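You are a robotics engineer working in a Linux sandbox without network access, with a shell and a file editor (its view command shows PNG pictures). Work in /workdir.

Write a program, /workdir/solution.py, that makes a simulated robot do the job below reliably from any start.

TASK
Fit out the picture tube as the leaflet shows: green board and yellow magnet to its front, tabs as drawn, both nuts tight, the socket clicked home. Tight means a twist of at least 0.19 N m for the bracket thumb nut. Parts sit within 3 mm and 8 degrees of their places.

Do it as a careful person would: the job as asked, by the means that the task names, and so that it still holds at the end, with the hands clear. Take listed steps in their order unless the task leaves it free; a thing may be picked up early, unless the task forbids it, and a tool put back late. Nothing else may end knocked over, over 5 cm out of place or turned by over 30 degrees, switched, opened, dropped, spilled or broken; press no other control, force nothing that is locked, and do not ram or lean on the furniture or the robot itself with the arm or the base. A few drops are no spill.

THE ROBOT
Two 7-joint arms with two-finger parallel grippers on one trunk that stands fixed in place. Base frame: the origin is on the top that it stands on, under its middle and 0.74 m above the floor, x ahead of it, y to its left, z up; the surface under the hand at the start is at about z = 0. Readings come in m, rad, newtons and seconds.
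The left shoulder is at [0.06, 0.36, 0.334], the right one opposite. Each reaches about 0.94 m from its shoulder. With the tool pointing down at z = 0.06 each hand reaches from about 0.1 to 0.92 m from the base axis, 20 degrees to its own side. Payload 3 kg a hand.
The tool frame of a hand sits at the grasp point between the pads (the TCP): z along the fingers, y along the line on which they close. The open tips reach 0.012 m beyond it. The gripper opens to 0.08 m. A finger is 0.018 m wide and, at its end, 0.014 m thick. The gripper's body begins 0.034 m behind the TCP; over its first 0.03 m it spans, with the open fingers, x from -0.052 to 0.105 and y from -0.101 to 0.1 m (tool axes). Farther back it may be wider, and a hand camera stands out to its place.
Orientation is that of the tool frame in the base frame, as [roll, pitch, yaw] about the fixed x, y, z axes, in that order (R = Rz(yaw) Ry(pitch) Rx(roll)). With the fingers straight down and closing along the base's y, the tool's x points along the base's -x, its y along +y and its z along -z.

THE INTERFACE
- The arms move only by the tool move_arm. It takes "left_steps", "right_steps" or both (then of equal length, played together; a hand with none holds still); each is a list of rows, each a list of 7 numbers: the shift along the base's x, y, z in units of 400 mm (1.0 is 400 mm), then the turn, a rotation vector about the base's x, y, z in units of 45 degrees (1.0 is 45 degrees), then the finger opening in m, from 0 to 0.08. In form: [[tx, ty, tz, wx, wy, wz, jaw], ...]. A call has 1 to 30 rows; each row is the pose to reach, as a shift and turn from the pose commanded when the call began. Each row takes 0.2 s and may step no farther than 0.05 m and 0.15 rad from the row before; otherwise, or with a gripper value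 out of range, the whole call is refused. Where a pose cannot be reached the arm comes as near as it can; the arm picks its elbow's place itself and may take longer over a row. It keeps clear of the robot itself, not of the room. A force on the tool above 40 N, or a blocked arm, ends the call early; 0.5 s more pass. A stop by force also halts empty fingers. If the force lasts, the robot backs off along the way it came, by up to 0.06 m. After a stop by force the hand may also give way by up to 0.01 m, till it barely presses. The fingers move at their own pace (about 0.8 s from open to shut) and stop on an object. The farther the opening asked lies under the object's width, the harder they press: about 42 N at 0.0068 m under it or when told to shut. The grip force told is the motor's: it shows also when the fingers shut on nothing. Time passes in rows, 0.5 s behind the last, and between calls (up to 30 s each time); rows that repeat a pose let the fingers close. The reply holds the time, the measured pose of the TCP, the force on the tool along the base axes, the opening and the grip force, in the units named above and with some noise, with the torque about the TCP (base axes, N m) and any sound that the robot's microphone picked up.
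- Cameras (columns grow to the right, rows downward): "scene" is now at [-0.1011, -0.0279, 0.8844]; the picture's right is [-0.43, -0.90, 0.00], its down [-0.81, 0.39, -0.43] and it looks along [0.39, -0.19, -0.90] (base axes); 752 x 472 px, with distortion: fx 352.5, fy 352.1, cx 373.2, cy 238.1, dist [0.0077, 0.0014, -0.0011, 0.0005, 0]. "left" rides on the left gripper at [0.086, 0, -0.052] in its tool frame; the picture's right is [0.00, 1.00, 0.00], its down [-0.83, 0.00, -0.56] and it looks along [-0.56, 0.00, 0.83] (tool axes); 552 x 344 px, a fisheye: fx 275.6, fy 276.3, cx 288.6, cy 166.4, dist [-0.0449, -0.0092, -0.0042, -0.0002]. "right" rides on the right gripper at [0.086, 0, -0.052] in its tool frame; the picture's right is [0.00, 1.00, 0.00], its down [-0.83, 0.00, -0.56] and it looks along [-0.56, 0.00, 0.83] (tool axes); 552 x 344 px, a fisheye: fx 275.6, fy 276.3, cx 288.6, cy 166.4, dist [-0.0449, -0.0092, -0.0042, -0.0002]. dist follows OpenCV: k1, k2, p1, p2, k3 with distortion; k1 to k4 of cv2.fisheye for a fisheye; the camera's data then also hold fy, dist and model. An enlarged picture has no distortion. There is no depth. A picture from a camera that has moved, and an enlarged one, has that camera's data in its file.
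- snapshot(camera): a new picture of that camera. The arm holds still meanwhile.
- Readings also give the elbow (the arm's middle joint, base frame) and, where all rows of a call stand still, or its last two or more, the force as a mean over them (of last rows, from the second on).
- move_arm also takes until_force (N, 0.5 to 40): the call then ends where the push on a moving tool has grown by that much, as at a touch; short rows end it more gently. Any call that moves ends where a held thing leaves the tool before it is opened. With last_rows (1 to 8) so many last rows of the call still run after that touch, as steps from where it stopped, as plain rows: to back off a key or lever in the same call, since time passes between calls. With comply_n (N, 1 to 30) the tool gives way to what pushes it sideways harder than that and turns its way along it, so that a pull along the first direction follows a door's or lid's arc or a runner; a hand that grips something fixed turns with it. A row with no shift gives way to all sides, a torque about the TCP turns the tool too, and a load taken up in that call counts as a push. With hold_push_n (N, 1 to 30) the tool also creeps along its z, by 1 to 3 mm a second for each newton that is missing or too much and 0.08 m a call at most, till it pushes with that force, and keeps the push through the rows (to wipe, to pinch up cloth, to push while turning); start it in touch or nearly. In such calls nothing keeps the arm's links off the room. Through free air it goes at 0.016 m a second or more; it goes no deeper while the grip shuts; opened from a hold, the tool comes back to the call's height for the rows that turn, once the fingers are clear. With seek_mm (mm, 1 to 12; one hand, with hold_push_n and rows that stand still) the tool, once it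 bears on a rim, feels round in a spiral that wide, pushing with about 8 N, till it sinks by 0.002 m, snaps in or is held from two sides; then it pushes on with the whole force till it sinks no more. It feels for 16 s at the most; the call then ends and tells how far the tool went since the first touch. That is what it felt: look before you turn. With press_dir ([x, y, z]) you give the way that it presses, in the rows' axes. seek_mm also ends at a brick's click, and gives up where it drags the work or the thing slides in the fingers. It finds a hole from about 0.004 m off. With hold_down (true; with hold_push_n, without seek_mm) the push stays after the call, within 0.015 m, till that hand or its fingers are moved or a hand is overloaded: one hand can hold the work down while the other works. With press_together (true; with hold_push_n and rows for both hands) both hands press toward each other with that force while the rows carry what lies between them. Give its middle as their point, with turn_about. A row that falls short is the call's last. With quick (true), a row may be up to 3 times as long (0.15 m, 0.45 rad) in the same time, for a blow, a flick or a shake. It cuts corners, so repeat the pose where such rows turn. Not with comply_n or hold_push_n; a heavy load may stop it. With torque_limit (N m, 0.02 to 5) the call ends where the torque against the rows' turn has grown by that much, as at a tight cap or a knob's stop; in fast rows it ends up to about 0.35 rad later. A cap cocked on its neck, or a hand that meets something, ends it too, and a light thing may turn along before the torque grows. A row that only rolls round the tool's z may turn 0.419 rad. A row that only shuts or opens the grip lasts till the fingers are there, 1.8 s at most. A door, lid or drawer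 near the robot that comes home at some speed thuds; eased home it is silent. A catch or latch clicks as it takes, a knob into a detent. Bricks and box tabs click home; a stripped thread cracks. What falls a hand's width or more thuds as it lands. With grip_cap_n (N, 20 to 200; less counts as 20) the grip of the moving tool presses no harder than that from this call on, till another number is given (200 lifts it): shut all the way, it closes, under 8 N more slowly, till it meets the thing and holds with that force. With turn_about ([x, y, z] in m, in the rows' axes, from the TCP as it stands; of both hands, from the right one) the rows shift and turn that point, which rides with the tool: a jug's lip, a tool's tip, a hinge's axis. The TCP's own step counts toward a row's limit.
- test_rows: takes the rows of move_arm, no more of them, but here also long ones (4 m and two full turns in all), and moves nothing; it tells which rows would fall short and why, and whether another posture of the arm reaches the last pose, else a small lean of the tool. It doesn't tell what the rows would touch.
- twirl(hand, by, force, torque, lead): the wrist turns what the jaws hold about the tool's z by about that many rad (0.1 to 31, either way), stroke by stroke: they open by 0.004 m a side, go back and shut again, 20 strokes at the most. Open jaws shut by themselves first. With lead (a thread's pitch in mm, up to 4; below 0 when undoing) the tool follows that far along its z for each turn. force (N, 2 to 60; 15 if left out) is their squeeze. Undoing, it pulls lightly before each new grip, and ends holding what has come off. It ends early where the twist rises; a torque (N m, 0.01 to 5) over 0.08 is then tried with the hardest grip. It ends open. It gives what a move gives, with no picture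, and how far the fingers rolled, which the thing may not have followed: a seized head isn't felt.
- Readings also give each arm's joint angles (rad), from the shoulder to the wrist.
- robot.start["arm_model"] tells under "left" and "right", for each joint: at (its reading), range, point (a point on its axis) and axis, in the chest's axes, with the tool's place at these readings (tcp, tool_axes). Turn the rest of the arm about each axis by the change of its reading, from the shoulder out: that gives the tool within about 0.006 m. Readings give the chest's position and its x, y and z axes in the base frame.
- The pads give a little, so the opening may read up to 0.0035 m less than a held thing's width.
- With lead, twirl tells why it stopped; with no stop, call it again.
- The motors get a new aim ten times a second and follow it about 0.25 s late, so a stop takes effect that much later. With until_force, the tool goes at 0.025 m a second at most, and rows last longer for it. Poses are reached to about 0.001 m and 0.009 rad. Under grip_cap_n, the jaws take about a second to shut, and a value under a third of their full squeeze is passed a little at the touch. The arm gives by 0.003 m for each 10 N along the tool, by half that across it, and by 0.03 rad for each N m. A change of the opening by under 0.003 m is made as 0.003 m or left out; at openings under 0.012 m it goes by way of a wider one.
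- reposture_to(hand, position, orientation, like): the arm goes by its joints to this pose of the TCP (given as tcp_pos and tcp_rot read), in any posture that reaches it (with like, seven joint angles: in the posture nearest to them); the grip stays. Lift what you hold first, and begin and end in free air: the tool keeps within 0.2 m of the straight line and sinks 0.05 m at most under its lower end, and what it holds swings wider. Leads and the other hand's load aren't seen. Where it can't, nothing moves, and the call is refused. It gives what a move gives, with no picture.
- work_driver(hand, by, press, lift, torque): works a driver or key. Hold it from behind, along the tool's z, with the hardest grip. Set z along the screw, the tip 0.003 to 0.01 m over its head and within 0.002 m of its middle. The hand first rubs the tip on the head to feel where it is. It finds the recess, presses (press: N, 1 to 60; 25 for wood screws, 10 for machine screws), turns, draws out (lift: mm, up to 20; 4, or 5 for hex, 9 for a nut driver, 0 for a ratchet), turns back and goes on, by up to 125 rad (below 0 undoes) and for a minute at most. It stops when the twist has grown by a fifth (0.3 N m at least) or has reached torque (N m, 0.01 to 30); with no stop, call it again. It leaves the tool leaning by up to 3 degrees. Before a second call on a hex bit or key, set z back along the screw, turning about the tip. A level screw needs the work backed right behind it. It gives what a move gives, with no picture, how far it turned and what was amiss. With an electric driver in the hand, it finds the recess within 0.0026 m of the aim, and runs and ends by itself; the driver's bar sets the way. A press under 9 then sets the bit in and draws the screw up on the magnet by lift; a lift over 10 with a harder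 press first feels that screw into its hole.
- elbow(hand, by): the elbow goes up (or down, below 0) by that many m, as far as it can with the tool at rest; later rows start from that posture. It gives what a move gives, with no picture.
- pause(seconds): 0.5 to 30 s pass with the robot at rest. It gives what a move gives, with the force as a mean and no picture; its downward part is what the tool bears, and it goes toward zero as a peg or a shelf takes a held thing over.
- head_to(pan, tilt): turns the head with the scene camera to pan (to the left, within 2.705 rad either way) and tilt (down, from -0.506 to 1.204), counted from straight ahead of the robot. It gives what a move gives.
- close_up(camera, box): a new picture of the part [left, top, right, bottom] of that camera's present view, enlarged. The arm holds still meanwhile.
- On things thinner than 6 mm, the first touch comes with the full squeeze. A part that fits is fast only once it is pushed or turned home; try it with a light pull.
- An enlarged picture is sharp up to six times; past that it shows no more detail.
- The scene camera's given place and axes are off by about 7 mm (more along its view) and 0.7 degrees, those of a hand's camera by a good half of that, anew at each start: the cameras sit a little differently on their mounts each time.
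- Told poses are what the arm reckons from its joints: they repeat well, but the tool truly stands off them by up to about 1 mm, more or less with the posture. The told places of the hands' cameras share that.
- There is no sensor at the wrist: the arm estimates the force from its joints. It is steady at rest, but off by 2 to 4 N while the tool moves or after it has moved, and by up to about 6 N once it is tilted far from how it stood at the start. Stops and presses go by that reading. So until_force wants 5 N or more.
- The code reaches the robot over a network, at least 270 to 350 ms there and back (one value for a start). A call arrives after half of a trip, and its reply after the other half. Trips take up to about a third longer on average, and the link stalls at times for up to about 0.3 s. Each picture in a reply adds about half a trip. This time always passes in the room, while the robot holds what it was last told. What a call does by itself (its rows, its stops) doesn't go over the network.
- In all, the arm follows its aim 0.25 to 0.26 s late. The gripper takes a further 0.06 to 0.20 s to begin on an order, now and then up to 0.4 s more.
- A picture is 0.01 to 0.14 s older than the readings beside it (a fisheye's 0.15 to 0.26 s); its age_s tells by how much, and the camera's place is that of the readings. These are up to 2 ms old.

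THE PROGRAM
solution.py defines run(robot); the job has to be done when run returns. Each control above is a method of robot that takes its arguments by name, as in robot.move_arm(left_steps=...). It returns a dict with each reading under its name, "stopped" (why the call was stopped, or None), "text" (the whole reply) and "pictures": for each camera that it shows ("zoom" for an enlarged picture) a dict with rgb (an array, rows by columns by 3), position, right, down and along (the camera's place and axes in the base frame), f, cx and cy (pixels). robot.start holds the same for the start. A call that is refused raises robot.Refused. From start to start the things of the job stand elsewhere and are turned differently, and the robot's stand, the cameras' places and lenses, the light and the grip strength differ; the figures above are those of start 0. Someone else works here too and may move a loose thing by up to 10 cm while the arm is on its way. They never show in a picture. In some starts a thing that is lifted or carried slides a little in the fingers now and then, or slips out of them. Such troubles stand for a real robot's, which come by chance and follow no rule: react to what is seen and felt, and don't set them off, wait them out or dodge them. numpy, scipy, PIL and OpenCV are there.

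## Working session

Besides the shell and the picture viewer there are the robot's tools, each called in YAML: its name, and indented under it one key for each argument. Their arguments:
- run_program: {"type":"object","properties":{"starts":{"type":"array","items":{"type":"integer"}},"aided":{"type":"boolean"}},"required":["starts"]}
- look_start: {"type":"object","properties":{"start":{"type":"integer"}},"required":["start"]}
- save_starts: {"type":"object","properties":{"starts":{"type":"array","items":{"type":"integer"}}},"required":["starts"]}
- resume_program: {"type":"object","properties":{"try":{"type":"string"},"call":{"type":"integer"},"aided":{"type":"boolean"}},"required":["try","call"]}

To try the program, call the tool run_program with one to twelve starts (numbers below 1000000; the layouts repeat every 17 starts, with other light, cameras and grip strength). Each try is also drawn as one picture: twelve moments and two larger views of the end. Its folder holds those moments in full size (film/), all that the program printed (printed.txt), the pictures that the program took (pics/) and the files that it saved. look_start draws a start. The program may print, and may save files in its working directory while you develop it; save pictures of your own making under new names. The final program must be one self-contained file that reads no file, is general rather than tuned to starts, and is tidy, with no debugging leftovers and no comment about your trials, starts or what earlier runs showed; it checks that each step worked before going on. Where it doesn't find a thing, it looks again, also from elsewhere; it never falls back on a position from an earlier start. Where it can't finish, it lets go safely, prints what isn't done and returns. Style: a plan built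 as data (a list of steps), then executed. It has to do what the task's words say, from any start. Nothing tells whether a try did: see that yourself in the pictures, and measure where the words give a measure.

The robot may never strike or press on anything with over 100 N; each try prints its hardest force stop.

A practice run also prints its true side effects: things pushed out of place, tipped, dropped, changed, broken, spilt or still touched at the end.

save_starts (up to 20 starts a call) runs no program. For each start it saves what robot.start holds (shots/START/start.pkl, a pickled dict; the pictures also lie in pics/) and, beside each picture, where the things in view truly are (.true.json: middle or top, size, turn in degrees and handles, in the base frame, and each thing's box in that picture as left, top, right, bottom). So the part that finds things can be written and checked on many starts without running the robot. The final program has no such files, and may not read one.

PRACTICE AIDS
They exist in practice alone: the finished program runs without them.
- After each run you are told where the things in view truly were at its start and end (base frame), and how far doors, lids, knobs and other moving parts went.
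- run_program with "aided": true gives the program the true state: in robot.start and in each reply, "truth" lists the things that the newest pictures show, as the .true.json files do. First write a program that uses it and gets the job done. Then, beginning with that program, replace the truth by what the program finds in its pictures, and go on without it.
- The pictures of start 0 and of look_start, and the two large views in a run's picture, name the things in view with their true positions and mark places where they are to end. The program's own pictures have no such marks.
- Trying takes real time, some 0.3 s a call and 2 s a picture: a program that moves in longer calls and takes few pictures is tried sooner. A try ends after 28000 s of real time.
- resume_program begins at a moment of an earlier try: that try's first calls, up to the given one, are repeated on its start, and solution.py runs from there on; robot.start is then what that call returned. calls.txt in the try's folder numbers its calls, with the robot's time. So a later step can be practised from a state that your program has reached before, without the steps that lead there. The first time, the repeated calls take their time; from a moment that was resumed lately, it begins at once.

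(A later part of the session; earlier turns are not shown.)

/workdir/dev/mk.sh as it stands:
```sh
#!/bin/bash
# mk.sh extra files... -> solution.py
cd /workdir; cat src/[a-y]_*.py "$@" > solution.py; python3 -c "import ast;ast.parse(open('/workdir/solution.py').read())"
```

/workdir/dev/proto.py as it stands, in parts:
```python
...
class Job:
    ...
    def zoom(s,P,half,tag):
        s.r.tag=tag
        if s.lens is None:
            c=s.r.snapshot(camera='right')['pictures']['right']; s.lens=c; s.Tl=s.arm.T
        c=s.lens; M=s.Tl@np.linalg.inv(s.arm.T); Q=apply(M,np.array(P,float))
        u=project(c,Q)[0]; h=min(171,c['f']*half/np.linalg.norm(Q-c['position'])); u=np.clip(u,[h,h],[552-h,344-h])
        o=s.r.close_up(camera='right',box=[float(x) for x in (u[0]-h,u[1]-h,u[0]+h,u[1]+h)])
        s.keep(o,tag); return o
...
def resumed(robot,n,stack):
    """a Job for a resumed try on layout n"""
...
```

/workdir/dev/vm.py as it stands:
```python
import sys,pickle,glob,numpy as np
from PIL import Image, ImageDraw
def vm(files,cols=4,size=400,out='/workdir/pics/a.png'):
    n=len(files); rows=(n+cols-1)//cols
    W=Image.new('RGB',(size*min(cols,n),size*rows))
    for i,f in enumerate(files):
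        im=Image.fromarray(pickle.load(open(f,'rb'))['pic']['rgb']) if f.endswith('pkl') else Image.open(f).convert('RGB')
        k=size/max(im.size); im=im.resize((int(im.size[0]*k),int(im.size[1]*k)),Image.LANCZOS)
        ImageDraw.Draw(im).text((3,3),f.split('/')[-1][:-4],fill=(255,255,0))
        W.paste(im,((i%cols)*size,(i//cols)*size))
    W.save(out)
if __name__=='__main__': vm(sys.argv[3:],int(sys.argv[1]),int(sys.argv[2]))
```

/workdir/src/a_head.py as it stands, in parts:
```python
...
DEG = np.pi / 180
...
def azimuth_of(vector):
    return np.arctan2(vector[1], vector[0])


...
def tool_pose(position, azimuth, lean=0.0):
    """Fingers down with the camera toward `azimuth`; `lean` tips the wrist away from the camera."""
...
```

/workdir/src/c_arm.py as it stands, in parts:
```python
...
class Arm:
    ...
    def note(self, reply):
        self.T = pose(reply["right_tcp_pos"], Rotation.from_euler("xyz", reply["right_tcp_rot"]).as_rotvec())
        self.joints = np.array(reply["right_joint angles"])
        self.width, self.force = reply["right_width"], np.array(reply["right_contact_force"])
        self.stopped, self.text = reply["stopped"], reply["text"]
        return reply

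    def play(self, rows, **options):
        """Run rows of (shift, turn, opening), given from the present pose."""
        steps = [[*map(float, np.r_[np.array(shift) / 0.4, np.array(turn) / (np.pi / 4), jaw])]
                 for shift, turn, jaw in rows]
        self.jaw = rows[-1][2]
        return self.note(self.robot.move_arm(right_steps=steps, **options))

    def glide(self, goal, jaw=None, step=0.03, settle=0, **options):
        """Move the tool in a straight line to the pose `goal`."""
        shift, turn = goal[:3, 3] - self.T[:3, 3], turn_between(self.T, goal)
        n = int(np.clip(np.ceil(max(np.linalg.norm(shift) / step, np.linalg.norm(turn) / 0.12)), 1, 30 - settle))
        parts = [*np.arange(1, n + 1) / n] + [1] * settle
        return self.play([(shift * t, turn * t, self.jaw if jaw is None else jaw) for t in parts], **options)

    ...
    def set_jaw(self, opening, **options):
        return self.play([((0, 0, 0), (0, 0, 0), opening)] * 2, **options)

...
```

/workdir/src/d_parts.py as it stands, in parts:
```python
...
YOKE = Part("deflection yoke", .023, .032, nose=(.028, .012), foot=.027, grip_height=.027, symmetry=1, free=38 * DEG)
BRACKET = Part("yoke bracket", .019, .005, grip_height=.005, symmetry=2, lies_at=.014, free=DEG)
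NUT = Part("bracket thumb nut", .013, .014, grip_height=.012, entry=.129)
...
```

resume_program:
  try: "014_start15"
  call: 75
  aided: true

```text
start 15: the program ran to its end; ended at 163 s after 9 calls; force stops 0; side effects: pt nut0 is still touched; picture: runs/015_start15/film.png
truly, at the start (base frame, m): rubber cushion ring middle [0.294, -0.23, 0.004], turned 54.0 degrees; deflection yoke middle [0.266, -0.306, 0.016], turned -91.0 degrees; yoke bracket middle [0.224, -0.584, 0.017], turned 7.0 degrees; red centring ring middle [0.306, -0.137, 0.004], turned -54.0 degrees; blue centring ring middle [0.366, -0.227, 0.004], turned 73.0 degrees; focus magnet middle [0.166, -0.137, 0.007], turned -115.0 degrees; ion trap middle [0.353, -0.296, 0.005], turned 81.0 degrees; bracket thumb nut middle [0.336, -0.581, 0.007], turned -172.0 degrees; bracket thumb nut middle [0.174, -0.661, 0.007], turned -92.0 degrees; neck socket middle [0.391, -0.546, 0.009], turned -86.0 degrees; picture tube leaflet middle [0.568, -0.399, 0.133], turned -103.0 degrees; picture tube middle [0.257, -0.45, 0.086], turned -90.0 degrees; bracket rest middle [0.224, -0.584, 0.007], turned -83.0 degrees; turret leaflet middle [0.564, 0.18, 0.133], turned -90.0 degrees; tall glass tube middle [0.229, -0.748, 0.053], turned -90.0 degrees; detent star middle [0.32, -0.04, 0.006], turned -90.0 degrees
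truly, at the end (base frame, m): rubber cushion ring middle [0.271, -0.448, 0.072], turned 13.0 degrees; deflection yoke middle [0.27, -0.449, 0.092], turned -96.0 degrees; yoke bracket middle [0.271, -0.448, 0.111], turned 83.0 degrees; red centring ring middle [0.306, -0.137, 0.004], turned -54.0 degrees; blue centring ring middle [0.366, -0.227, 0.004], turned 73.0 degrees; focus magnet middle [0.166, -0.137, 0.007], turned -115.0 degrees; ion trap middle [0.353, -0.296, 0.005], turned 81.0 degrees; bracket thumb nut middle [0.262, -0.514, 0.126], turned -94.0 degrees; bracket thumb nut middle [0.174, -0.661, 0.007], turned -92.0 degrees; neck socket middle [0.391, -0.546, 0.009], turned -86.0 degrees; picture tube middle [0.27, -0.448, 0.086], turned -97.0 degrees; bracket rest middle [0.224, -0.584, 0.007], turned -83.0 degrees; tall glass tube middle [0.229, -0.748, 0.053], turned -90.0 degrees; yellow coil can middle [0.177, -0.748, 0.037], turned -90.0 degrees; tube shield middle [0.125, -0.748, 0.043], turned -90.0 degrees; black metal tube middle [0.229, -0.798, 0.036], turned -90.0 degrees
   #1 snapshot over
   #2 close_up over
[([0.257, -0.516, 0.141], 0.0, 0, [0.134, 0.148]), ([0.174, -0.661, 0.007], -92.0, 0, [0.0, 0.014])] [-2.225 -0.19   1.421  2.663 -2.758 -0.539  0.429]
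   #3 move_a t=126 (3.8) p=[0.257, -0.5159, 0.1348] w=0.0251 F=[2.2, -0.9, 1.2] Tz=0.01 stopped in row 6 (right hand): the force on the tool changed by as much as was asked; the commanded pose now lies on the row's line, as far along as the tool got stopped in row 6 (right hand): the force on the tool changed by as much as was asked; the commanded pose now lies on the row's line, as far along as the tool got
   #4 close_up down
[([0.257, -0.516, 0.128], 0.0, 0, [0.121, 0.135]), ([0.174, -0.661, 0.007], -92.0, 0, [0.0, 0.014])] [-2.402 -0.257  1.569  2.683 -2.618 -0.518  0.274]
every row is in reach
   #5 twirl t=142 (16.8) p=[0.2565, -0.5147, 0.1345] w=0.0397 F=[0.8, -1.2, 2.7] Tz=0.07 the twist at the wrist rose to the torque asked for fingers rolled: 1.169 strokes: 3 stopped: the twist at the wrist rose to the torque asked for
e: [0.07, -0.01, 0.07]
right_width: 0.0397
right_gripper_force: 0.1
right_joint angles: [-2.388, -0.393, 1.499, 2.723, -2.389, -0.588, 1.405]
right_elbow: [0.2, -0.3409, 0.628]
chest position: [0.0, 0.0, 0.334]
chest axes: [[1.0, 0.0, 0.0], [0.0, 1.0, 0.0], [0.0, 0.0, 1.0]]
head pan, tilt: [-0.794, 1.105]
fingers rolled: 1.169
strokes: 3
stopped: the twist at the wrist rose to the torque asked for
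   #6 close_up tw
[([0.261, -0.513, 0.126], -95.0, 0, [0.119, 0.133]), ([0.174, -0.661, 0.007], -92.0, 0, [0.0, 0.014])] [-2.388 -0.393  1.499  2.723 -2.389 -0.588  1.405]
   #7 twirl t=162 (22.1) p=[0.24, -0.5118, 0.1341] w=0.0000 F=[-0.1, -0.5, -0.2] Tz=0.04 the grip shut on nothing fingers rolled: 0.0 strokes: 0 stopped: the grip shut on nothing
 -0.63, -0.13]
right_ft_torque: [-0.08, 0.05, 0.04]
right_width: 0.0
right_gripper_force: 27.3
right_joint angles: [-2.239, -0.26, 1.274, 2.791, -2.459, -0.492, 1.696]
right_elbow: [0.158, -0.3629, 0.6459]
chest position: [0.0, 0.0, 0.334]
chest axes: [[1.0, 0.0, 0.0], [0.0, 1.0, 0.0], [0.0, 0.0, 1.0]]
head pan, tilt: [-0.794, 1.105]
fingers rolled: 0.0
strokes: 0
stopped: the grip shut on nothing
   #8 close_up tw
[([0.262, -0.514, 0.126], -94.0, 0, [0.119, 0.133]), ([0.174, -0.661, 0.007], -92.0, 0, [0.0, 0.014])] [-2.239 -0.26   1.274  2.791 -2.459 -0.492  1.696]
```

```bash
cd /workdir; ls runs/015_start15/film; python3 dev/vm.py 4 420 $(ls runs/015_start15/v*.pkl | tail -4) $(ls runs/015_start15/film/* | tail -4); grep -h "right joints allow" runs/015_start15/printed.txt
```

```text
00_111s.png
01_111s.png
02_118s.png
03_118s.png
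04_124s.png
05_124s.png
06_142s.png
07_142s.png
08_162s.png
09_162s.png
10_163s.png
11_163s.png
```

View /workdir/pics/a.png

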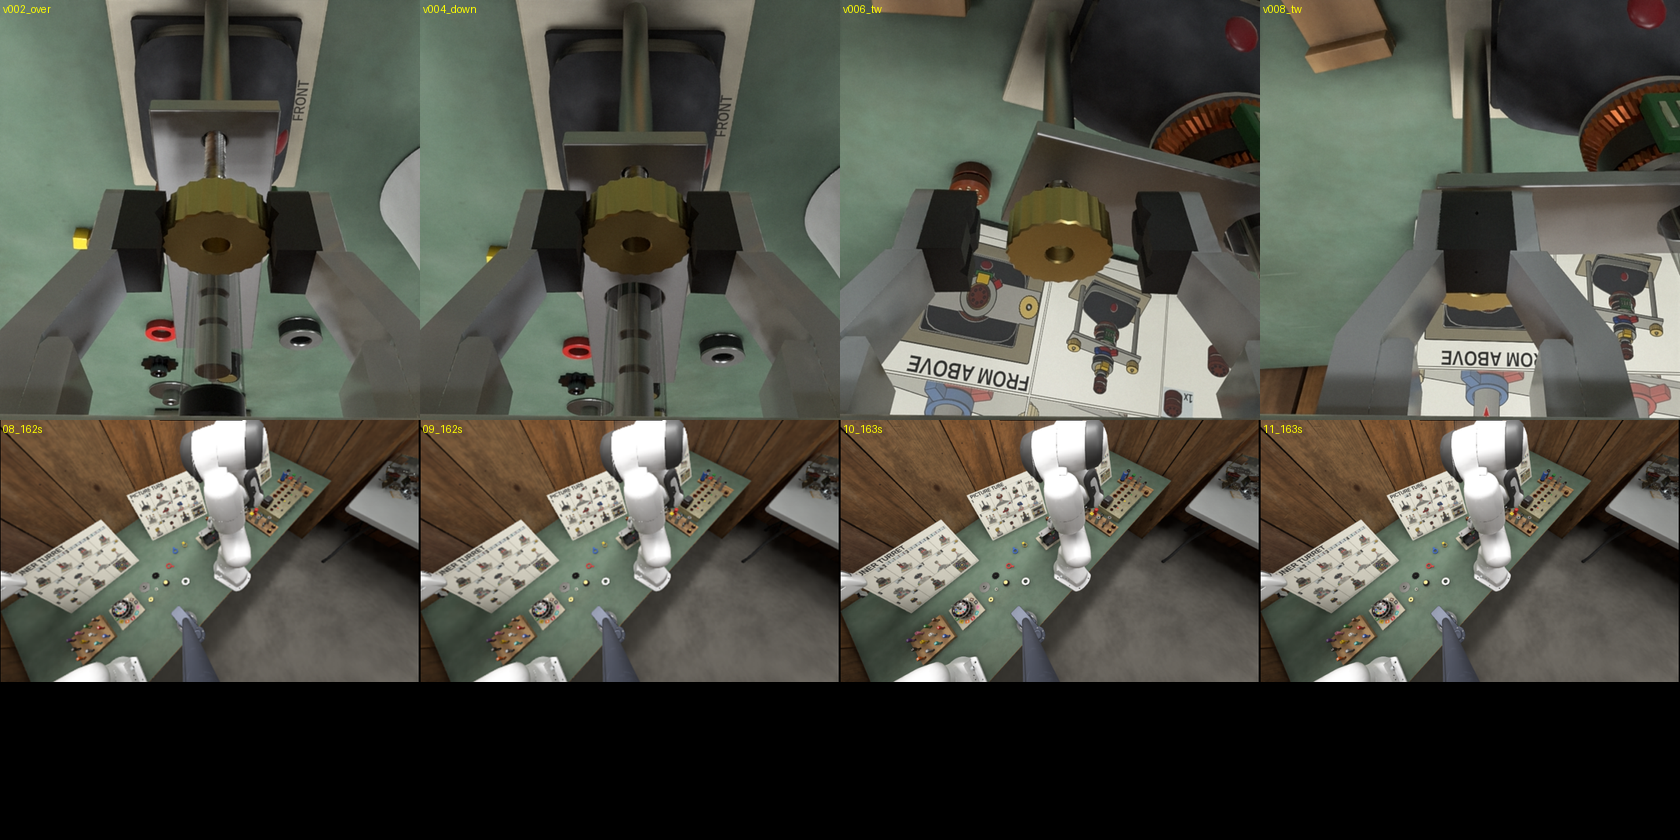

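```bash
cd /workdir; cat > dev/r2.py <<'E'
def run(robot):
    J=resumed(robot,15,[(YOKE,.076,0),(BRACKET,.108,90)]); A=J.arm; A.jaw=0
    def see(tag):
        o=J.zoom(A.T[:3,3],0.06,tag); print([(t['centre'],t['yaw'],t['tilt'],t['foot_top_z']) for t in o['truth'] if t['name'] in (NUT.name,'picture tube') and t['centre'][2]>0.05],A.joints,azimuth_of(A.T[:3,0])/DEG)
    A.glide(tool_pose((0.257,-0.516,0.128),-np.pi/2),until_force=6,step=0.003)
    z=np.array([0,0,-1.]); o=np.zeros(3)
    A.play([(o,z*a,0) for a in (0.35,0.7,0.7)],torque_limit=0.2); see('a')
    for k in range(9):
        A.set_jaw(0.034)
        A.glide(tool_pose((0.257,-0.516,0.133),-np.pi/2+0.7))
        A.play([(o,o,0)]+[(o,z*a,0) for a in (0.35,0.7,1.05,1.4,1.4)],torque_limit=0.2); see('b')
E
dev/mk.sh dev/log.py dev/proto.py dev/r2.py
```

```text
(no output)
```

resume_program:
  try: "014_start15"
  call: 75
  aided: true

```text
start 15: the program ran to its end; ended at 200 s after 40 calls; force stops 0; side effects: pt nut0 is still touched; picture: runs/016_start15/film.png
truly, at the start (base frame, m): rubber cushion ring middle [0.294, -0.23, 0.004], turned 54.0 degrees; deflection yoke middle [0.266, -0.306, 0.016], turned -91.0 degrees; yoke bracket middle [0.224, -0.584, 0.017], turned 7.0 degrees; red centring ring middle [0.306, -0.137, 0.004], turned -54.0 degrees; blue centring ring middle [0.366, -0.227, 0.004], turned 73.0 degrees; focus magnet middle [0.166, -0.137, 0.007], turned -115.0 degrees; ion trap middle [0.353, -0.296, 0.005], turned 81.0 degrees; bracket thumb nut middle [0.336, -0.581, 0.007], turned -172.0 degrees; bracket thumb nut middle [0.174, -0.661, 0.007], turned -92.0 degrees; neck socket middle [0.391, -0.546, 0.009], turned -86.0 degrees; picture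 tube leaflet middle [0.568, -0.399, 0.133], turned -103.0 degrees; picture tube middle [0.257, -0.45, 0.086], turned -90.0 degrees; bracket rest middle [0.224, -0.584, 0.007], turned -83.0 degrees; turret leaflet middle [0.564, 0.18, 0.133], turned -90.0 degrees; tall glass tube middle [0.229, -0.748, 0.053], turned -90.0 degrees; detent star middle [0.32, -0.04, 0.006], turned -90.0 degrees
truly, at the end (base frame, m): rubber cushion ring middle [0.257, -0.451, 0.072], turned 19.0 degrees; deflection yoke middle [0.257, -0.451, 0.092], turned -89.0 degrees; yoke bracket middle [0.256, -0.451, 0.111], turned 90.0 degrees; red centring ring middle [0.306, -0.137, 0.004], turned -54.0 degrees; blue centring ring middle [0.366, -0.227, 0.004], turned 73.0 degrees; focus magnet middle [0.166, -0.137, 0.007], turned -115.0 degrees; ion trap middle [0.353, -0.296, 0.005], turned 81.0 degrees; bracket thumb nut middle [0.256, -0.517, 0.124], turned -38.0 degrees; bracket thumb nut middle [0.174, -0.661, 0.007], turned -92.0 degrees; neck socket middle [0.391, -0.546, 0.009], turned -86.0 degrees; picture tube middle [0.257, -0.451, 0.086], turned -91.0 degrees; bracket rest middle [0.224, -0.584, 0.007], turned -83.0 degrees; tall glass tube middle [0.229, -0.748, 0.053], turned -90.0 degrees; yellow coil can middle [0.177, -0.748, 0.037], turned -90.0 degrees; tube shield middle [0.125, -0.748, 0.043], turned -90.0 degrees; black metal tube middle [0.229, -0.798, 0.036], turned -90.0 degrees
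lose_up b
[([0.257, -0.516, 0.125], 2.0, 0, [0.118, 0.132]), ([0.257, -0.45, 0.086], -90.0, 0, [0.0, 0.172])] [-2.41  -0.372  1.524  2.716 -2.409 -0.572  0.731] -130.0041237151838
   #21 move_a t=162 (2.0) p=[0.2573, -0.5161, 0.1328] w=0.0346 F=[-0.9, 0.4, 1.6] Tz=0.13 
   #22 move_a t=165 (2.2) p=[0.2563, -0.5161, 0.1331] w=0.0346 F=[0.4, 0.1, 0.9] Tz=-0.07 
   #23 move_a t=168 (4.1) p=[0.2571, -0.516, 0.1329] w=0.0249 F=[2.9, -3.8, 2.3] Tz=-0.11 
   #24 close_up b
[([0.257, -0.516, 0.125], -79.0, 0, [0.118, 0.132]), ([0.257, -0.45, 0.086], -90.0, 0, [0.0, 0.172])] [-2.395 -0.377  1.499  2.726 -2.388 -0.569  0.71 ] -130.51978573080154
   #25 move_a t=170 (2.5) p=[0.2571, -0.516, 0.1328] w=0.0338 F=[-0.1, -0.8, 2.0] Tz=-0.12 
   #26 move_a t=174 (2.0) p=[0.2566, -0.5156, 0.1331] w=0.0338 F=[2.1, 1.6, 1.6] Tz=0.07 
   #27 move_a t=176 (2.8) p=[0.2573, -0.5157, 0.1328] w=0.0251 F=[5.4, -0.7, 2.5] Tz=0.07 
   #28 close_up b
[([0.257, -0.516, 0.125], -159.0, 0, [0.118, 0.132]), ([0.257, -0.45, 0.086], -90.0, 0, [0.0, 0.172])] [-2.414 -0.372  1.524  2.717 -2.403 -0.574  0.723] -130.11871527420996
   #29 move_a t=178 (2.0) p=[0.2574, -0.5157, 0.1328] w=0.0340 F=[1.3, 0.4, 1.6] Tz=0.13 
   #30 move_a t=181 (2.9) p=[0.2558, -0.5165, 0.1332] w=0.0340 F=[-0.2, 0.5, 0.5] Tz=-0.05 
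   #31 move_a t=184 (3.8) p=[0.2573, -0.5159, 0.133] w=0.0245 F=[7.1, -0.6, -0.5] Tz=0.02 
   #32 close_up b
[([0.257, -0.516, 0.125], 123.0, 0, [0.118, 0.132]), ([0.257, -0.45, 0.086], -90.0, 0, [0.0, 0.172])] [-2.391 -0.38   1.499  2.726 -2.388 -0.571  0.696] -129.48846169956605
   #33 move_a t=186 (2.9) p=[0.2573, -0.5159, 0.1329] w=0.0346 F=[0.6, 0.2, -0.2] Tz=-0.01 
   #34 move_a t=189 (2.2) p=[0.256, -0.5162, 0.1335] w=0.0346 F=[0.3, 0.1, 0.3] Tz=0.06 
   #35 move_a t=192 (3.7) p=[0.2573, -0.5158, 0.1331] w=0.0249 F=[7.0, 0.6, 0.4] Tz=-0.04 
   #36 close_up b
[([0.256, -0.517, 0.124], 42.0, 0, [0.117, 0.131]), ([0.257, -0.451, 0.086], -91.0, 0, [0.0, 0.172])] [-2.403 -0.372  1.511  2.721 -2.403 -0.571  0.712] -129.48846169956605
   #37 move_a t=194 (2.1) p=[0.2573, -0.5157, 0.1331] w=0.0338 F=[1.3, 0.3, 0.5] Tz=-0.01 
   #38 move_a t=197 (2.4) p=[0.2557, -0.5164, 0.1333] w=0.0338 F=[-0.9, -0.9, 0.1] Tz=0.09 
   #39 move_a t=199 (3.3) p=[0.2567, -0.5161, 0.133] w=0.0251 F=[7.1, 0.7, 1.8] Tz=0.01 
   #40 close_up b
[([0.256, -0.517, 0.124], -38.0, 0, [0.117, 0.131]), ([0.257, -0.451, 0.086], -91.0, 0, [0.0, 0.172])] [-2.403 -0.379  1.51   2.721 -2.396 -0.574  0.721] -130.51978573080154
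```

```bash
cd /workdir; grep -v close_up runs/016_start15/printed.txt | cut -c1-125 | head -20
```

```text
   #1 move_a t=126 (2.3) p=[0.2569, -0.5164, 0.1344] w=0.0251 F=[0.5, 1.6, 0.9] Tz=0.08 stopped in row 7 (right hand): the fo
   #2 move_a t=127 (3.4) p=[0.2568, -0.5163, 0.1343] w=0.0251 F=[-1.9, -2.9, 0.1] Tz=0.06 
   #3 snapshot a
[([0.257, -0.516, 0.126], -40.0, 0, [0.119, 0.133]), ([0.257, -0.45, 0.086], -90.0, 0, [0.0, 0.172])] [-2.396 -0.365  1.513  
   #5 move_a t=130 (1.9) p=[0.2568, -0.5163, 0.1343] w=0.0340 F=[2.0, -0.3, -0.3] Tz=0.06 
   #6 move_a t=133 (2.1) p=[0.2573, -0.5155, 0.1333] w=0.0340 F=[0.9, -0.4, 2.5] Tz=-0.02 
   #7 move_a t=136 (6.5) p=[0.2574, -0.5158, 0.1331] w=0.0245 F=[1.6, -0.8, 1.0] Tz=-0.05 
[([0.257, -0.516, 0.126], -118.0, 0, [0.119, 0.133]), ([0.257, -0.45, 0.086], -90.0, 0, [0.0, 0.172])] [-2.403 -0.368  1.515 
   #9 move_a t=138 (2.3) p=[0.2573, -0.5157, 0.133] w=0.0346 F=[2.1, 0.1, 1.5] Tz=-0.02 
   #10 move_a t=141 (3.0) p=[0.2572, -0.5155, 0.1329] w=0.0346 F=[1.7, -1.1, 1.1] Tz=0.02 
   #11 move_a t=144 (5.7) p=[0.2572, -0.5159, 0.1328] w=0.0249 F=[-0.2, 0.1, 0.5] Tz=0.04 
[([0.257, -0.516, 0.126], 162.0, 0, [0.119, 0.133]), ([0.257, -0.45, 0.086], -90.0, 0, [0.0, 0.172])] [-2.405 -0.374  1.515  
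   #13 move_a t=146 (2.0) p=[0.2571, -0.5158, 0.1327] w=0.0338 F=[-0.5, 1.8, 0.3] Tz=0.0 
   #14 move_a t=149 (2.0) p=[0.2572, -0.5159, 0.1331] w=0.0338 F=[1.6, 0.1, 2.1] Tz=-0.01 
   #15 move_a t=152 (4.9) p=[0.2571, -0.516, 0.1329] w=0.0251 F=[2.4, 0.9, 2.3] Tz=0.08 
[([0.257, -0.516, 0.126], 82.0, 0, [0.119, 0.133]), ([0.257, -0.45, 0.086], -90.0, 0, [0.0, 0.172])] [-2.402 -0.37   1.515  2
   #17 move_a t=155 (2.3) p=[0.2572, -0.5161, 0.1339] w=0.0340 F=[1.2, -0.5, 0.8] Tz=0.01 
   #18 move_a t=158 (2.2) p=[0.2574, -0.5159, 0.1331] w=0.0340 F=[1.7, 0.7, 0.3] Tz=0.01 
   #19 move_a t=160 (4.5) p=[0.2573, -0.5161, 0.1329] w=0.0245 F=[-0.5, 0.1, 1.5] Tz=0.12 
[([0.257, -0.516, 0.125], 2.0, 0, [0.118, 0.132]), ([0.257, -0.45, 0.086], -90.0, 0, [0.0, 0.172])] [-2.41  -0.372  1.524  2.
```

```bash
cd /workdir; cat > dev/r2.py <<'E'
def run(robot):
    J=resumed(robot,15,[(YOKE,.076,0),(BRACKET,.108,90)]); A=J.arm; A.jaw=0
    def see(tag):
        o=J.zoom(A.T[:3,3],0.06,tag); print([(t['centre'],t['yaw'],t['foot_top_z']) for t in o['truth'] if t['name'] in (NUT.name,'picture tube') and t['centre'][2]>0.05],A.joints[4:],azimuth_of(A.T[:3,0])/DEG)
    z=np.array([0,0,-1.]); o=np.zeros(3)
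    A.set_jaw(0.034); A.glide(tool_pose((0.2565,-0.5165,0.132),-np.pi/2+0.7))
    stroke=[(o,o,0)]+[(o,z*a,0) for a in (0.35,0.7,1.05,1.4,1.4)]+[(o,z*1.4,0.034)]+[(o,z*a,0.034) for a in (1.0,0.6,0.2,0,0)]
    for k in range(12):
        A.play(stroke*2,torque_limit=0.15)
        if k%3==0 or A.stopped: see('b')
        if A.stopped: break
    print(A.text[-600:])
    for k in range(2):
        print(J.r.pause(seconds=1)['right_ft_torque'])
        A.set_jaw(0.034); see('c'); A.glide(tool_pose((0.2565,-0.5165,0.132),-np.pi/2+0.7)); A.set_jaw(0); print(J.r.pause(seconds=1)['right_ft_torque'])
        A.play([(o,z*a,0) for a in np.arange(1,29)*0.04],torque_limit=0.3); see('d')
E
dev/mk.sh dev/log.py dev/proto.py dev/r2.py; tail -1 runs/016_start15/calls.txt
```

```text
115 199.4 s close_up
```

resume_program:
  try: "016_start15"
  call: 115
  aided: true

```text
start 15: the program ran to its end; ended at 276 s after 28 calls; force stops 0; side effects: pt nut0 is still touched; picture: runs/017_start15/film.png
truly, at the start (base frame, m): rubber cushion ring middle [0.294, -0.23, 0.004], turned 54.0 degrees; deflection yoke middle [0.266, -0.306, 0.016], turned -91.0 degrees; yoke bracket middle [0.224, -0.584, 0.017], turned 7.0 degrees; red centring ring middle [0.306, -0.137, 0.004], turned -54.0 degrees; blue centring ring middle [0.366, -0.227, 0.004], turned 73.0 degrees; focus magnet middle [0.166, -0.137, 0.007], turned -115.0 degrees; ion trap middle [0.353, -0.296, 0.005], turned 81.0 degrees; bracket thumb nut middle [0.336, -0.581, 0.007], turned -172.0 degrees; bracket thumb nut middle [0.174, -0.661, 0.007], turned -92.0 degrees; neck socket middle [0.391, -0.546, 0.009], turned -86.0 degrees; picture tube leaflet middle [0.568, -0.399, 0.133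], turned -103.0 degrees; picture tube middle [0.257, -0.45, 0.086], turned -90.0 degrees; bracket rest middle [0.224, -0.584, 0.007], turned -83.0 degrees; turret leaflet middle [0.564, 0.18, 0.133], turned -90.0 degrees; tall glass tube middle [0.229, -0.748, 0.053], turned -90.0 degrees; detent star middle [0.32, -0.04, 0.006], turned -90.0 degrees
truly, at the end (base frame, m): rubber cushion ring middle [0.258, -0.452, 0.072], turned 19.0 degrees; deflection yoke middle [0.257, -0.452, 0.092], turned -90.0 degrees; yoke bracket middle [0.257, -0.452, 0.111], turned 89.0 degrees; red centring ring middle [0.306, -0.137, 0.004], turned -54.0 degrees; blue centring ring middle [0.366, -0.227, 0.004], turned 73.0 degrees; focus magnet middle [0.166, -0.137, 0.007], turned -115.0 degrees; ion trap middle [0.353, -0.296, 0.005], turned 81.0 degrees; bracket thumb nut middle [0.256, -0.518, 0.122], turned 114.0 degrees; bracket thumb nut middle [0.174, -0.661, 0.007], turned -92.0 degrees; neck socket middle [0.391, -0.546, 0.009], turned -86.0 degrees; picture tube middle [0.257, -0.452, 0.086], turned -91.0 degrees; bracket rest middle [0.224, -0.584, 0.007], turned -83.0 degrees; tall glass tube middle [0.229, -0.748, 0.053], turned -90.0 degrees; yellow coil can middle [0.177, -0.748, 0.037], turned -90.0 degrees; tube shield middle [0.125, -0.748, 0.043], turned -90.0 degrees; black metal tube middle [0.229, -0.798, 0.036], turned -90.0 degrees
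_width: 0.0249
right_gripper_force: 35.0
right_joint angles: [-2.403, -0.384, 1.503, 2.73, -2.381, -0.572, -0.11]
right_elbow: [0.199, -0.345, 0.629]
right joints allow a turn about the tool's z of: [2.094, -4.014]
chest position: [0.0, 0.0, 0.334]
chest axes: [[1.0, 0.0, -0.0001], [0.0, 1.0, -0.0001], [0.0001, 0.0001, 1.0]]
head pan, tilt: [-0.794, 1.105]
stopped in row 4 (right hand): the torque grew by the amount asked; the commanded pose is now the measured one
   #13 pause t=249 (3.8) p=[0.2554, -0.5169, 0.1322] w=0.0247 F=[-1.3, 1.4, 1.6] Tz=0.04 
[-0.13, 0.06, 0.04]
   #14 move_a t=250 (2.0) p=[0.2554, -0.5169, 0.1322] w=0.0336 F=[-0.3, 0.9, 1.9] Tz=0.03 
   #15 close_up c
[([0.255, -0.517, 0.122], -153.0, [0.115, 0.129]), ([0.257, -0.451, 0.086], -91.0, [0.0, 0.172])] [-2.381 -0.574 -0.108] -84.39668322277026
   #16 move_a t=252 (1.8) p=[0.2571, -0.5165, 0.1318] w=0.0336 F=[0.0, -0.3, 1.4] Tz=0.02 
   #17 move_a t=254 (2.6) p=[0.2564, -0.5176, 0.1317] w=0.0245 F=[-3.8, -5.4, 4.2] Tz=0.02 
   #18 pause t=256 (5.1) p=[0.2564, -0.5176, 0.1317] w=0.0245 F=[-0.4, -4.3, 2.6] Tz=-0.08 
[-0.13, 0.37, -0.08]
   #19 move_a t=260 (14.1) p=[0.2563, -0.5175, 0.1318] w=0.0245 F=[-0.7, 1.4, 3.1] Tz=0.03 stopped in row 11 (right hand): the torque grew by the amount asked; the commanded pose is now the measured one stopped in row 11 (right hand): the torque grew by the amount asked; the commanded pose is now the measured one
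   #20 close_up d
[([0.256, -0.517, 0.122], -177.0, [0.115, 0.129]), ([0.257, -0.451, 0.086], -91.0, [0.0, 0.172])] [-2.431 -0.553 -0.264] -72.02079484794447
   #21 pause t=262 (6.1) p=[0.2563, -0.5175, 0.1317] w=0.0245 F=[0.3, 1.1, 0.5] Tz=-0.05 
[-0.09, 0.07, -0.05]
   #22 move_a t=264 (3.0) p=[0.2563, -0.5175, 0.1317] w=0.0346 F=[1.7, -0.2, 1.2] Tz=-0.01 
   #23 close_up c
[([0.256, -0.517, 0.122], -177.0, [0.115, 0.129]), ([0.257, -0.451, 0.086], -91.0, [0.0, 0.172])] [-2.431 -0.552 -0.265] -71.90620328891833
   #24 move_a t=266 (1.8) p=[0.2564, -0.5166, 0.1321] w=0.0346 F=[-2.6, 2.4, 1.4] Tz=0.04 
   #25 move_a t=267 (2.9) p=[0.2558, -0.5167, 0.132] w=0.0249 F=[-1.7, 0.0, 2.9] Tz=0.21 
   #26 pause t=269 (5.0) p=[0.2558, -0.5166, 0.132] w=0.0247 F=[-4.5, -2.1, 0.6] Tz=0.02 
[-0.08, -0.36, 0.02]
   #27 move_a t=275 (19.7) p=[0.257, -0.5165, 0.1321] w=0.0245 F=[4.2, 2.8, 2.3] Tz=-0.05 
   #28 close_up d
[([0.256, -0.518, 0.122], 114.0, [0.115, 0.129]), ([0.257, -0.452, 0.086], -91.0, [0.0, 0.172])] [-2.398 -0.571  0.435] -114.19048856957306
```

```bash
cd /workdir; cat > dev/r2.py <<'E'
def run(robot):
    J=resumed(robot,15,[(YOKE,.076,0),(BRACKET,.108,90)]); A=J.arm; A.jaw=0
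    def see(tag):
        o=J.zoom(A.T[:3,3],0.06,tag); print([(t['centre'],t['yaw'],t['foot_top_z']) for t in o['truth'] if t['name'] in (NUT.name,'picture tube') and t['centre'][2]>0.05],'%.1f'%(azimuth_of(A.T[:3,0])/DEG))
    z=np.array([0,0,-1.]); o=np.zeros(3)
    for k in range(10):
        A.set_jaw(0.034); A.glide(tool_pose((0.2563,-0.5175,0.132),-np.pi/2+0.7))
        A.play([(o,o,0)]+[(o,z*a,0) for a in (0.35,0.7,1.05,1.4,1.4)],torque_limit=0.4); see('b')
        if A.stopped: break
    print(J.r.pause(seconds=1)['right_ft_torque'])
E
dev/mk.sh dev/log.py dev/proto.py dev/r2.py; tail -1 runs/017_start15/calls.txt
```

```text
143 275.3 s close_up
```

resume_program:
  try: "017_start15"
  call: 143
  aided: true

```text
start 15: the program ran to its end; ended at 329 s after 30 calls; force stops 0; side effects: pt nut0 is still touched; picture: runs/018_start15/film.png
truly, at the start (base frame, m): rubber cushion ring middle [0.294, -0.23, 0.004], turned 54.0 degrees; deflection yoke middle [0.266, -0.306, 0.016], turned -91.0 degrees; yoke bracket middle [0.224, -0.584, 0.017], turned 7.0 degrees; red centring ring middle [0.306, -0.137, 0.004], turned -54.0 degrees; blue centring ring middle [0.366, -0.227, 0.004], turned 73.0 degrees; focus magnet middle [0.166, -0.137, 0.007], turned -115.0 degrees; ion trap middle [0.353, -0.296, 0.005], turned 81.0 degrees; bracket thumb nut middle [0.336, -0.581, 0.007], turned -172.0 degrees; bracket thumb nut middle [0.174, -0.661, 0.007], turned -92.0 degrees; neck socket middle [0.391, -0.546, 0.009], turned -86.0 degrees; picture tube leaflet middle [0.568, -0.399, 0.133], turned -103.0 degrees; picture tube middle [0.257, -0.45, 0.086], turned -90.0 degrees; bracket rest middle [0.224, -0.584, 0.007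], turned -83.0 degrees; turret leaflet middle [0.564, 0.18, 0.133], turned -90.0 degrees; tall glass tube middle [0.229, -0.748, 0.053], turned -90.0 degrees; detent star middle [0.32, -0.04, 0.006], turned -90.0 degrees
truly, at the end (base frame, m): deflection yoke middle [0.257, -0.452, 0.092], turned -90.0 degrees; yoke bracket middle [0.257, -0.452, 0.111], turned 89.0 degrees; red centring ring middle [0.306, -0.137, 0.004], turned -54.0 degrees; blue centring ring middle [0.366, -0.227, 0.004], turned 73.0 degrees; focus magnet middle [0.166, -0.137, 0.007], turned -115.0 degrees; ion trap middle [0.353, -0.296, 0.005], turned 81.0 degrees; bracket thumb nut middle [0.256, -0.518, 0.12], turned -26.0 degrees; bracket thumb nut middle [0.174, -0.661, 0.007], turned -92.0 degrees; neck socket middle [0.391, -0.546, 0.009], turned -86.0 degrees; picture tube middle [0.257, -0.452, 0.086], turned -91.0 degrees; bracket rest middle [0.224, -0.584, 0.007], turned -83.0 degrees; tall glass tube middle [0.229, -0.748, 0.053], turned -90.0 degrees; yellow coil can middle [0.177, -0.748, 0.037], turned -90.0 degrees; tube shield middle [0.125, -0.748, 0.043], turned -90.0 degrees; black metal tube middle [0.229, -0.798, 0.036], turned -90.0 degrees; red metal tube middle [0.177, -0.798, 0.036], turned -90.0 degrees
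ve_a t=289 (4.6) p=[0.2568, -0.5176, 0.132] w=0.0249 F=[4.0, 4.7, 1.1] Tz=-0.07 
   #9 close_up b
[([0.257, -0.518, 0.121], -47.0, [0.114, 0.128]), ([0.258, -0.452, 0.086], -91.0, [0.0, 0.172])] -130.7
   #10 move_a t=292 (4.7) p=[0.2567, -0.5176, 0.132] w=0.0338 F=[-0.8, 1.8, 1.6] Tz=0.07 
   #11 move_a t=295 (2.7) p=[0.256, -0.5177, 0.1325] w=0.0338 F=[1.1, 1.8, 2.3] Tz=-0.02 
   #12 move_a t=298 (6.4) p=[0.2569, -0.5175, 0.1324] w=0.0251 F=[2.8, 2.5, 3.4] Tz=0.12 
   #13 close_up b
[([0.257, -0.518, 0.121], -127.0, [0.114, 0.128]), ([0.258, -0.452, 0.086], -91.0, [0.0, 0.172])] -129.8
   #14 move_a t=300 (3.4) p=[0.2561, -0.5182, 0.1323] w=0.0340 F=[-0.6, 2.3, 2.9] Tz=0.04 
   #15 move_a t=303 (2.7) p=[0.2564, -0.5173, 0.1321] w=0.0340 F=[1.9, 1.0, -1.8] Tz=0.02 
   #16 move_a t=305 (5.7) p=[0.2567, -0.5175, 0.1319] w=0.0245 F=[3.7, -1.1, 2.1] Tz=-0.1 
   #17 close_up b
[([0.257, -0.518, 0.121], 154.0, [0.114, 0.128]), ([0.258, -0.452, 0.086], -91.0, [0.0, 0.172])] -129.9
   #18 move_a t=307 (2.5) p=[0.2559, -0.5168, 0.1318] w=0.0346 F=[0.8, 2.2, 2.8] Tz=-0.05 
   #19 move_a t=310 (3.3) p=[0.2565, -0.5176, 0.1322] w=0.0346 F=[0.6, -0.8, 1.6] Tz=0.01 
   #20 move_a t=312 (4.9) p=[0.2565, -0.5177, 0.132] w=0.0249 F=[0.9, 0.2, 2.8] Tz=0.08 
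   #21 close_up b
[([0.257, -0.518, 0.12], 73.0, [0.113, 0.127]), ([0.258, -0.452, 0.086], -91.0, [0.0, 0.172])] -130.1
   #22 move_a t=314 (2.2) p=[0.2565, -0.5177, 0.1319] w=0.0338 F=[0.1, 1.0, 2.7] Tz=0.08 
   #23 move_a t=317 (2.8) p=[0.2564, -0.5174, 0.1324] w=0.0338 F=[-0.2, -0.2, 2.8] Tz=0.03 
   #24 move_a t=320 (4.7) p=[0.2566, -0.5176, 0.1322] w=0.0251 F=[-1.0, -0.2, 3.4] Tz=0.14 
   #25 close_up b
[([0.257, -0.518, 0.12], -6.0, [0.113, 0.127]), ([0.258, -0.452, 0.086], -91.0, [0.0, 0.172])] -130.2
   #26 move_a t=321 (2.6) p=[0.2566, -0.5176, 0.1322] w=0.0340 F=[-1.1, 0.7, 3.5] Tz=0.12 
   #27 move_a t=324 (3.7) p=[0.2562, -0.5178, 0.1322] w=0.0340 F=[0.5, 0.4, 2.7] Tz=-0.02 
   #28 move_a t=326 (2.6) p=[0.2564, -0.5175, 0.1321] w=0.0247 F=[0.1, 0.9, 2.6] Tz=0.21 stopped in row 4 (right hand): the torque grew by the amount asked; the commanded pose is now the measured one stopped in row 4 (right hand): the torque grew by the amount asked; the commanded pose is now the measured one
   #29 close_up b
[([0.256, -0.518, 0.12], -26.0, [0.113, 0.127]), ([0.257, -0.452, 0.086], -91.0, [0.0, 0.172])] -72.2
   #30 pause t=328 (3.6) p=[0.2564, -0.5175, 0.1321] w=0.0245 F=[0.1, 1.9, 3.4] Tz=-0.07 
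[-0.12, -0.11, -0.07]
```

```bash
cd /workdir; cat > dev/r2.py <<'E'
def run(robot):
    J=resumed(robot,15,[(YOKE,.076,0),(BRACKET,.108,90)]); A=J.arm; A.jaw=0; A.robot=robot
    def see(tag):
        o=robot.snapshot(camera='right'); return [(t['yaw'],t['centre'][:2]) for t in o['truth'] if t['name'] in (NUT.name,'picture tube') and t['centre'][2]>0.05]
    z=np.array([0,0,-1.]); o=np.zeros(3)
    for k in range(12):
        r=A.play([(o,z*0.02,0)]*3)
        print(k,'%.2f'%(azimuth_of(A.T[:3,0])/DEG),r['right_ft_torque'],r['right_contact_force'],A.stopped,see('x') if k%2 else '',[l for l in r['text'].split('\n') if 'sound' in l or 'crack' in l or 'heard' in l])
    r=robot.pause(seconds=0.6); print(r['right_ft_torque'])
    r=A.set_jaw(0.034); print(r['right_ft_torque'],'%.2f'%(azimuth_of(A.T[:3,0])/DEG))
    r=robot.pause(seconds=0.6); print(r['right_ft_torque'])
E
dev/mk.sh dev/log.py dev/proto.py dev/r2.py; tail -1 runs/018_start15/calls.txt
```

```text
173 328.4 s pause
```

resume_program:
  try: "018_start15"
  call: 173
  aided: true

```text
start 15: the program ran to its end; ended at 352 s after 21 calls; force stops 0; side effects: none; picture: runs/019_start15/film.png
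truly, at the start (base frame, m): rubber cushion ring middle [0.294, -0.23, 0.004], turned 54.0 degrees; deflection yoke middle [0.266, -0.306, 0.016], turned -91.0 degrees; yoke bracket middle [0.224, -0.584, 0.017], turned 7.0 degrees; red centring ring middle [0.306, -0.137, 0.004], turned -54.0 degrees; blue centring ring middle [0.366, -0.227, 0.004], turned 73.0 degrees; focus magnet middle [0.166, -0.137, 0.007], turned -115.0 degrees; ion trap middle [0.353, -0.296, 0.005], turned 81.0 degrees; bracket thumb nut middle [0.336, -0.581, 0.007], turned -172.0 degrees; bracket thumb nut middle [0.174, -0.661, 0.007], turned -92.0 degrees; neck socket middle [0.391, -0.546, 0.009], turned -86.0 degrees; picture tube leaflet middle [0.568, -0.399, 0.133], turned -103.0 degrees; picture tube middle [0.257, -0.45, 0.086], turned -90.0 degrees; bracket rest middle [0.224, -0.584, 0.007], turned -83.0 degrees; turret leaflet middle [0.564, 0.18, 0.133], turned -90.0 degrees; tall glass tube middle [0.229, -0.748, 0.053], turned -90.0 degrees; detent star middle [0.32, -0.04, 0.006], turned -90.0 degrees
truly, at the end (base frame, m): deflection yoke middle [0.257, -0.452, 0.092], turned -90.0 degrees; yoke bracket middle [0.257, -0.452, 0.111], turned 89.0 degrees; red centring ring middle [0.306, -0.137, 0.004], turned -54.0 degrees; blue centring ring middle [0.366, -0.227, 0.004], turned 73.0 degrees; focus magnet middle [0.166, -0.137, 0.007], turned -115.0 degrees; ion trap middle [0.353, -0.296, 0.005], turned 81.0 degrees; bracket thumb nut middle [0.256, -0.518, 0.12], turned -29.0 degrees; bracket thumb nut middle [0.174, -0.661, 0.007], turned -92.0 degrees; neck socket middle [0.391, -0.546, 0.009], turned -86.0 degrees; picture tube middle [0.257, -0.452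, 0.086], turned -91.0 degrees; bracket rest middle [0.224, -0.584, 0.007], turned -83.0 degrees; tall glass tube middle [0.229, -0.748, 0.053], turned -90.0 degrees; yellow coil can middle [0.177, -0.748, 0.037], turned -90.0 degrees; tube shield middle [0.125, -0.748, 0.043], turned -90.0 degrees; black metal tube middle [0.229, -0.798, 0.036], turned -90.0 degrees; red metal tube middle [0.177, -0.798, 0.036], turned -90.0 degrees
0 -73.28 [-0.05, -0.04, 0.22] [0.6, 0.9, 4.7] None  []
1 -74.43 [-0.09, 0.33, 0.26] [2.2, 1.8, 3.1] None [(-27.0, [0.256, -0.518]), (-91.0, [0.257, -0.452])] []
2 -75.40 [-0.26, 0.01, 0.14] [2.4, 2.8, 4.5] None  []
3 -76.49 [-0.12, 0.32, 0.3] [3.6, 1.9, 2.8] None [(-28.0, [0.256, -0.518]), (-91.0, [0.257, -0.452])] []
4 -77.69 [-0.16, -0.21, 0.29] [0.3, -0.1, 4.4] None  []
5 -79.01 [-0.14, 0.16, 0.27] [0.8, 1.5, 0.9] None [(-28.0, [0.256, -0.518]), (-91.0, [0.257, -0.452])] []
6 -80.33 [-0.11, -0.15, 0.22] [-0.1, 1.9, -0.8] None  []
7 -81.36 [-0.34, -0.22, 0.16] [-1.6, 2.3, 2.8] None [(-29.0, [0.256, -0.518]), (-91.0, [0.257, -0.452])] []
8 -82.39 [-0.29, 0.11, 0.17] [0.2, 2.9, 0.5] None  []
9 -83.59 [-0.27, 0.19, 0.2] [1.9, 0.4, 0.3] None [(-29.0, [0.256, -0.518]), (-91.0, [0.257, -0.452])] []
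10 -84.80 [-0.13, 0.04, 0.26] [0.4, -0.1, 1.2] None  []
11 -86.00 [-0.01, 0.05, 0.17] [0.8, 1.9, 1.5] None [(-29.0, [0.256, -0.518]), (-91.0, [0.257, -0.452])] []
[-0.07, 0.19, 0.29]
[-0.05, 0.08, 0.06] -86.23
[-0.04, 0.08, 0.08]
```

```bash
cd /workdir; cat > dev/r2.py <<'E'
def run(robot):
    J=resumed(robot,15,[(YOKE,.076,0),(BRACKET,.108,90)]); A=J.arm; A.jaw=0; A.robot=robot
    def see(r):
        o=robot.snapshot(camera='right'); print('%.2f'%(azimuth_of(A.T[:3,0])/DEG),r['right_ft_torque'],r['right_contact_force'],r['right_gripper_force'],A.width,A.stopped, [(t['yaw'],t['centre'][:2]) for t in o['truth'] if t['name'] in (NUT.name,'picture tube') and t['centre'][2]>0.05],[l for l in r['text'].split('\n') if not l.startswith(('left','right','chest','head','time'))])
    z=np.array([0,0,-1.]); o=np.zeros(3)
    def back(h=0.132):
        A.set_jaw(0.034); A.glide(tool_pose((0.2563,-0.5177,h),-np.pi/2+0.6))
    see(A.play([(o,z*a,0) for a in (0.1,0.2,0.3)]))
    see(robot.pause(seconds=0.5)); see(robot.pause(seconds=2))
    back(); see(A.note(robot.twirl(hand='right',by=0.6,torque=0.3)))
    back(); see(A.note(robot.twirl(hand='right',by=0.6,torque=0.5)))
    back(0.128); see(A.set_jaw(0))
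    see(A.play([(o,z*a,0) for a in (0.1,0.2,0.3)]))
    see(robot.pause(seconds=0.5))
    see(A.play([(o,z*a,0) for a in (0.3,0.6)]))
    see(robot.pause(seconds=0.5))
    see(A.set_jaw(0.034))
E
dev/mk.sh dev/log.py dev/proto.py dev/r2.py
```

```text
(no output)
```

resume_program:
  try: "018_start15"
  call: 173
  aided: true

```text
start 15: the program ran to its end; ended at 370 s after 28 calls; force stops 0; side effects: none; picture: runs/020_start15/film.png
truly, at the start (base frame, m): rubber cushion ring middle [0.294, -0.23, 0.004], turned 54.0 degrees; deflection yoke middle [0.266, -0.306, 0.016], turned -91.0 degrees; yoke bracket middle [0.224, -0.584, 0.017], turned 7.0 degrees; red centring ring middle [0.306, -0.137, 0.004], turned -54.0 degrees; blue centring ring middle [0.366, -0.227, 0.004], turned 73.0 degrees; focus magnet middle [0.166, -0.137, 0.007], turned -115.0 degrees; ion trap middle [0.353, -0.296, 0.005], turned 81.0 degrees; bracket thumb nut middle [0.336, -0.581, 0.007], turned -172.0 degrees; bracket thumb nut middle [0.174, -0.661, 0.007], turned -92.0 degrees; neck socket middle [0.391, -0.546, 0.009], turned -86.0 degrees; picture tube leaflet middle [0.568, -0.399, 0.133], turned -103.0 degrees; picture tube middle [0.257, -0.45, 0.086], turned -90.0 degrees; bracket rest middle [0.224, -0.584, 0.007], turned -83.0 degrees; turret leaflet middle [0.564, 0.18, 0.133], turned -90.0 degrees; tall glass tube middle [0.229, -0.748, 0.053], turned -90.0 degrees; detent star middle [0.32, -0.04, 0.006], turned -90.0 degrees
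truly, at the end (base frame, m): deflection yoke middle [0.257, -0.452, 0.092], turned -90.0 degrees; yoke bracket middle [0.257, -0.452, 0.111], turned 89.0 degrees; red centring ring middle [0.306, -0.137, 0.004], turned -54.0 degrees; blue centring ring middle [0.366, -0.227, 0.004], turned 73.0 degrees; focus magnet middle [0.166, -0.137, 0.007], turned -115.0 degrees; ion trap middle [0.353, -0.296, 0.005], turned 81.0 degrees; bracket thumb nut middle [0.256, -0.518, 0.12], turned -27.0 degrees; bracket thumb nut middle [0.174, -0.661, 0.007], turned -92.0 degrees; neck socket middle [0.391, -0.546, 0.009], turned -86.0 degrees; picture tube middle [0.258, -0.452, 0.086], turned -91.0 degrees; bracket rest middle [0.224, -0.584, 0.007], turned -83.0 degrees; tall glass tube middle [0.229, -0.748, 0.053], turned -90.0 degrees; yellow coil can middle [0.177, -0.748, 0.037], turned -90.0 degrees; tube shield middle [0.125, -0.748, 0.043], turned -90.0 degrees; black metal tube middle [0.229, -0.798, 0.036], turned -90.0 degrees; red metal tube middle [0.177, -0.798, 0.036], turned -90.0 degrees
-89.21 [0.09, -0.04, 0.28] [0.0, -1.7, 2.5] 34.9 0.0251 None [(-27.0, [0.256, -0.518]), (-91.0, [0.257, -0.452])] []
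-89.21 [0.03, -0.24, -0.02] [-1.1, -0.5, 5.5] 35.0 0.0251 None [(-27.0, [0.256, -0.518]), (-91.0, [0.257, -0.452])] []
-89.21 [-0.03, 0.06, 0.18] [0.2, -1.4, 2.6] 35.5 0.0251 None [(-27.0, [0.256, -0.518]), (-91.0, [0.257, -0.452])] []
-89.90 [-0.21, 0.21, 0.06] [0.8, 0.3, 1.1] 0.0 0.0393 None [(-27.0, [0.256, -0.518]), (-91.0, [0.257, -0.452])] ['fingers rolled: 0.593', 'strokes: 1']
-90.07 [-0.47, -0.09, 0.03] [-0.5, 3.1, 0.7] 0.1 0.0393 None [(-27.0, [0.256, -0.518]), (-91.0, [0.257, -0.452])] ['fingers rolled: 0.593', 'strokes: 1']
-55.52 [-0.16, 0.06, -0.09] [0.8, -0.8, -0.7] 34.7 0.0251 None [(-27.0, [0.256, -0.518]), (-91.0, [0.258, -0.452])] []
-72.25 [-0.25, -0.07, 0.29] [-0.7, 1.0, 1.1] 35.1 0.0245 None [(-27.0, [0.256, -0.518]), (-91.0, [0.258, -0.452])] []
-72.25 [-0.32, -0.19, 0.13] [-0.5, 1.4, 3.0] 35.0 0.0245 None [(-27.0, [0.256, -0.518]), (-91.0, [0.258, -0.452])] []
-106.68 [-0.31, -0.03, 0.37] [0.8, 1.6, 2.2] 35.0 0.0249 None [(-27.0, [0.256, -0.518]), (-91.0, [0.258, -0.452])] []
-106.68 [-0.23, 0.17, 0.3] [1.2, 1.6, 1.8] 34.7 0.0249 None [(-27.0, [0.256, -0.518]), (-91.0, [0.258, -0.452])] []
-107.20 [-0.45, 0.01, 0.12] [0.6, 2.4, 1.7] 0.1 0.0348 None [(-27.0, [0.256, -0.518]), (-91.0, [0.258, -0.452])] []
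```

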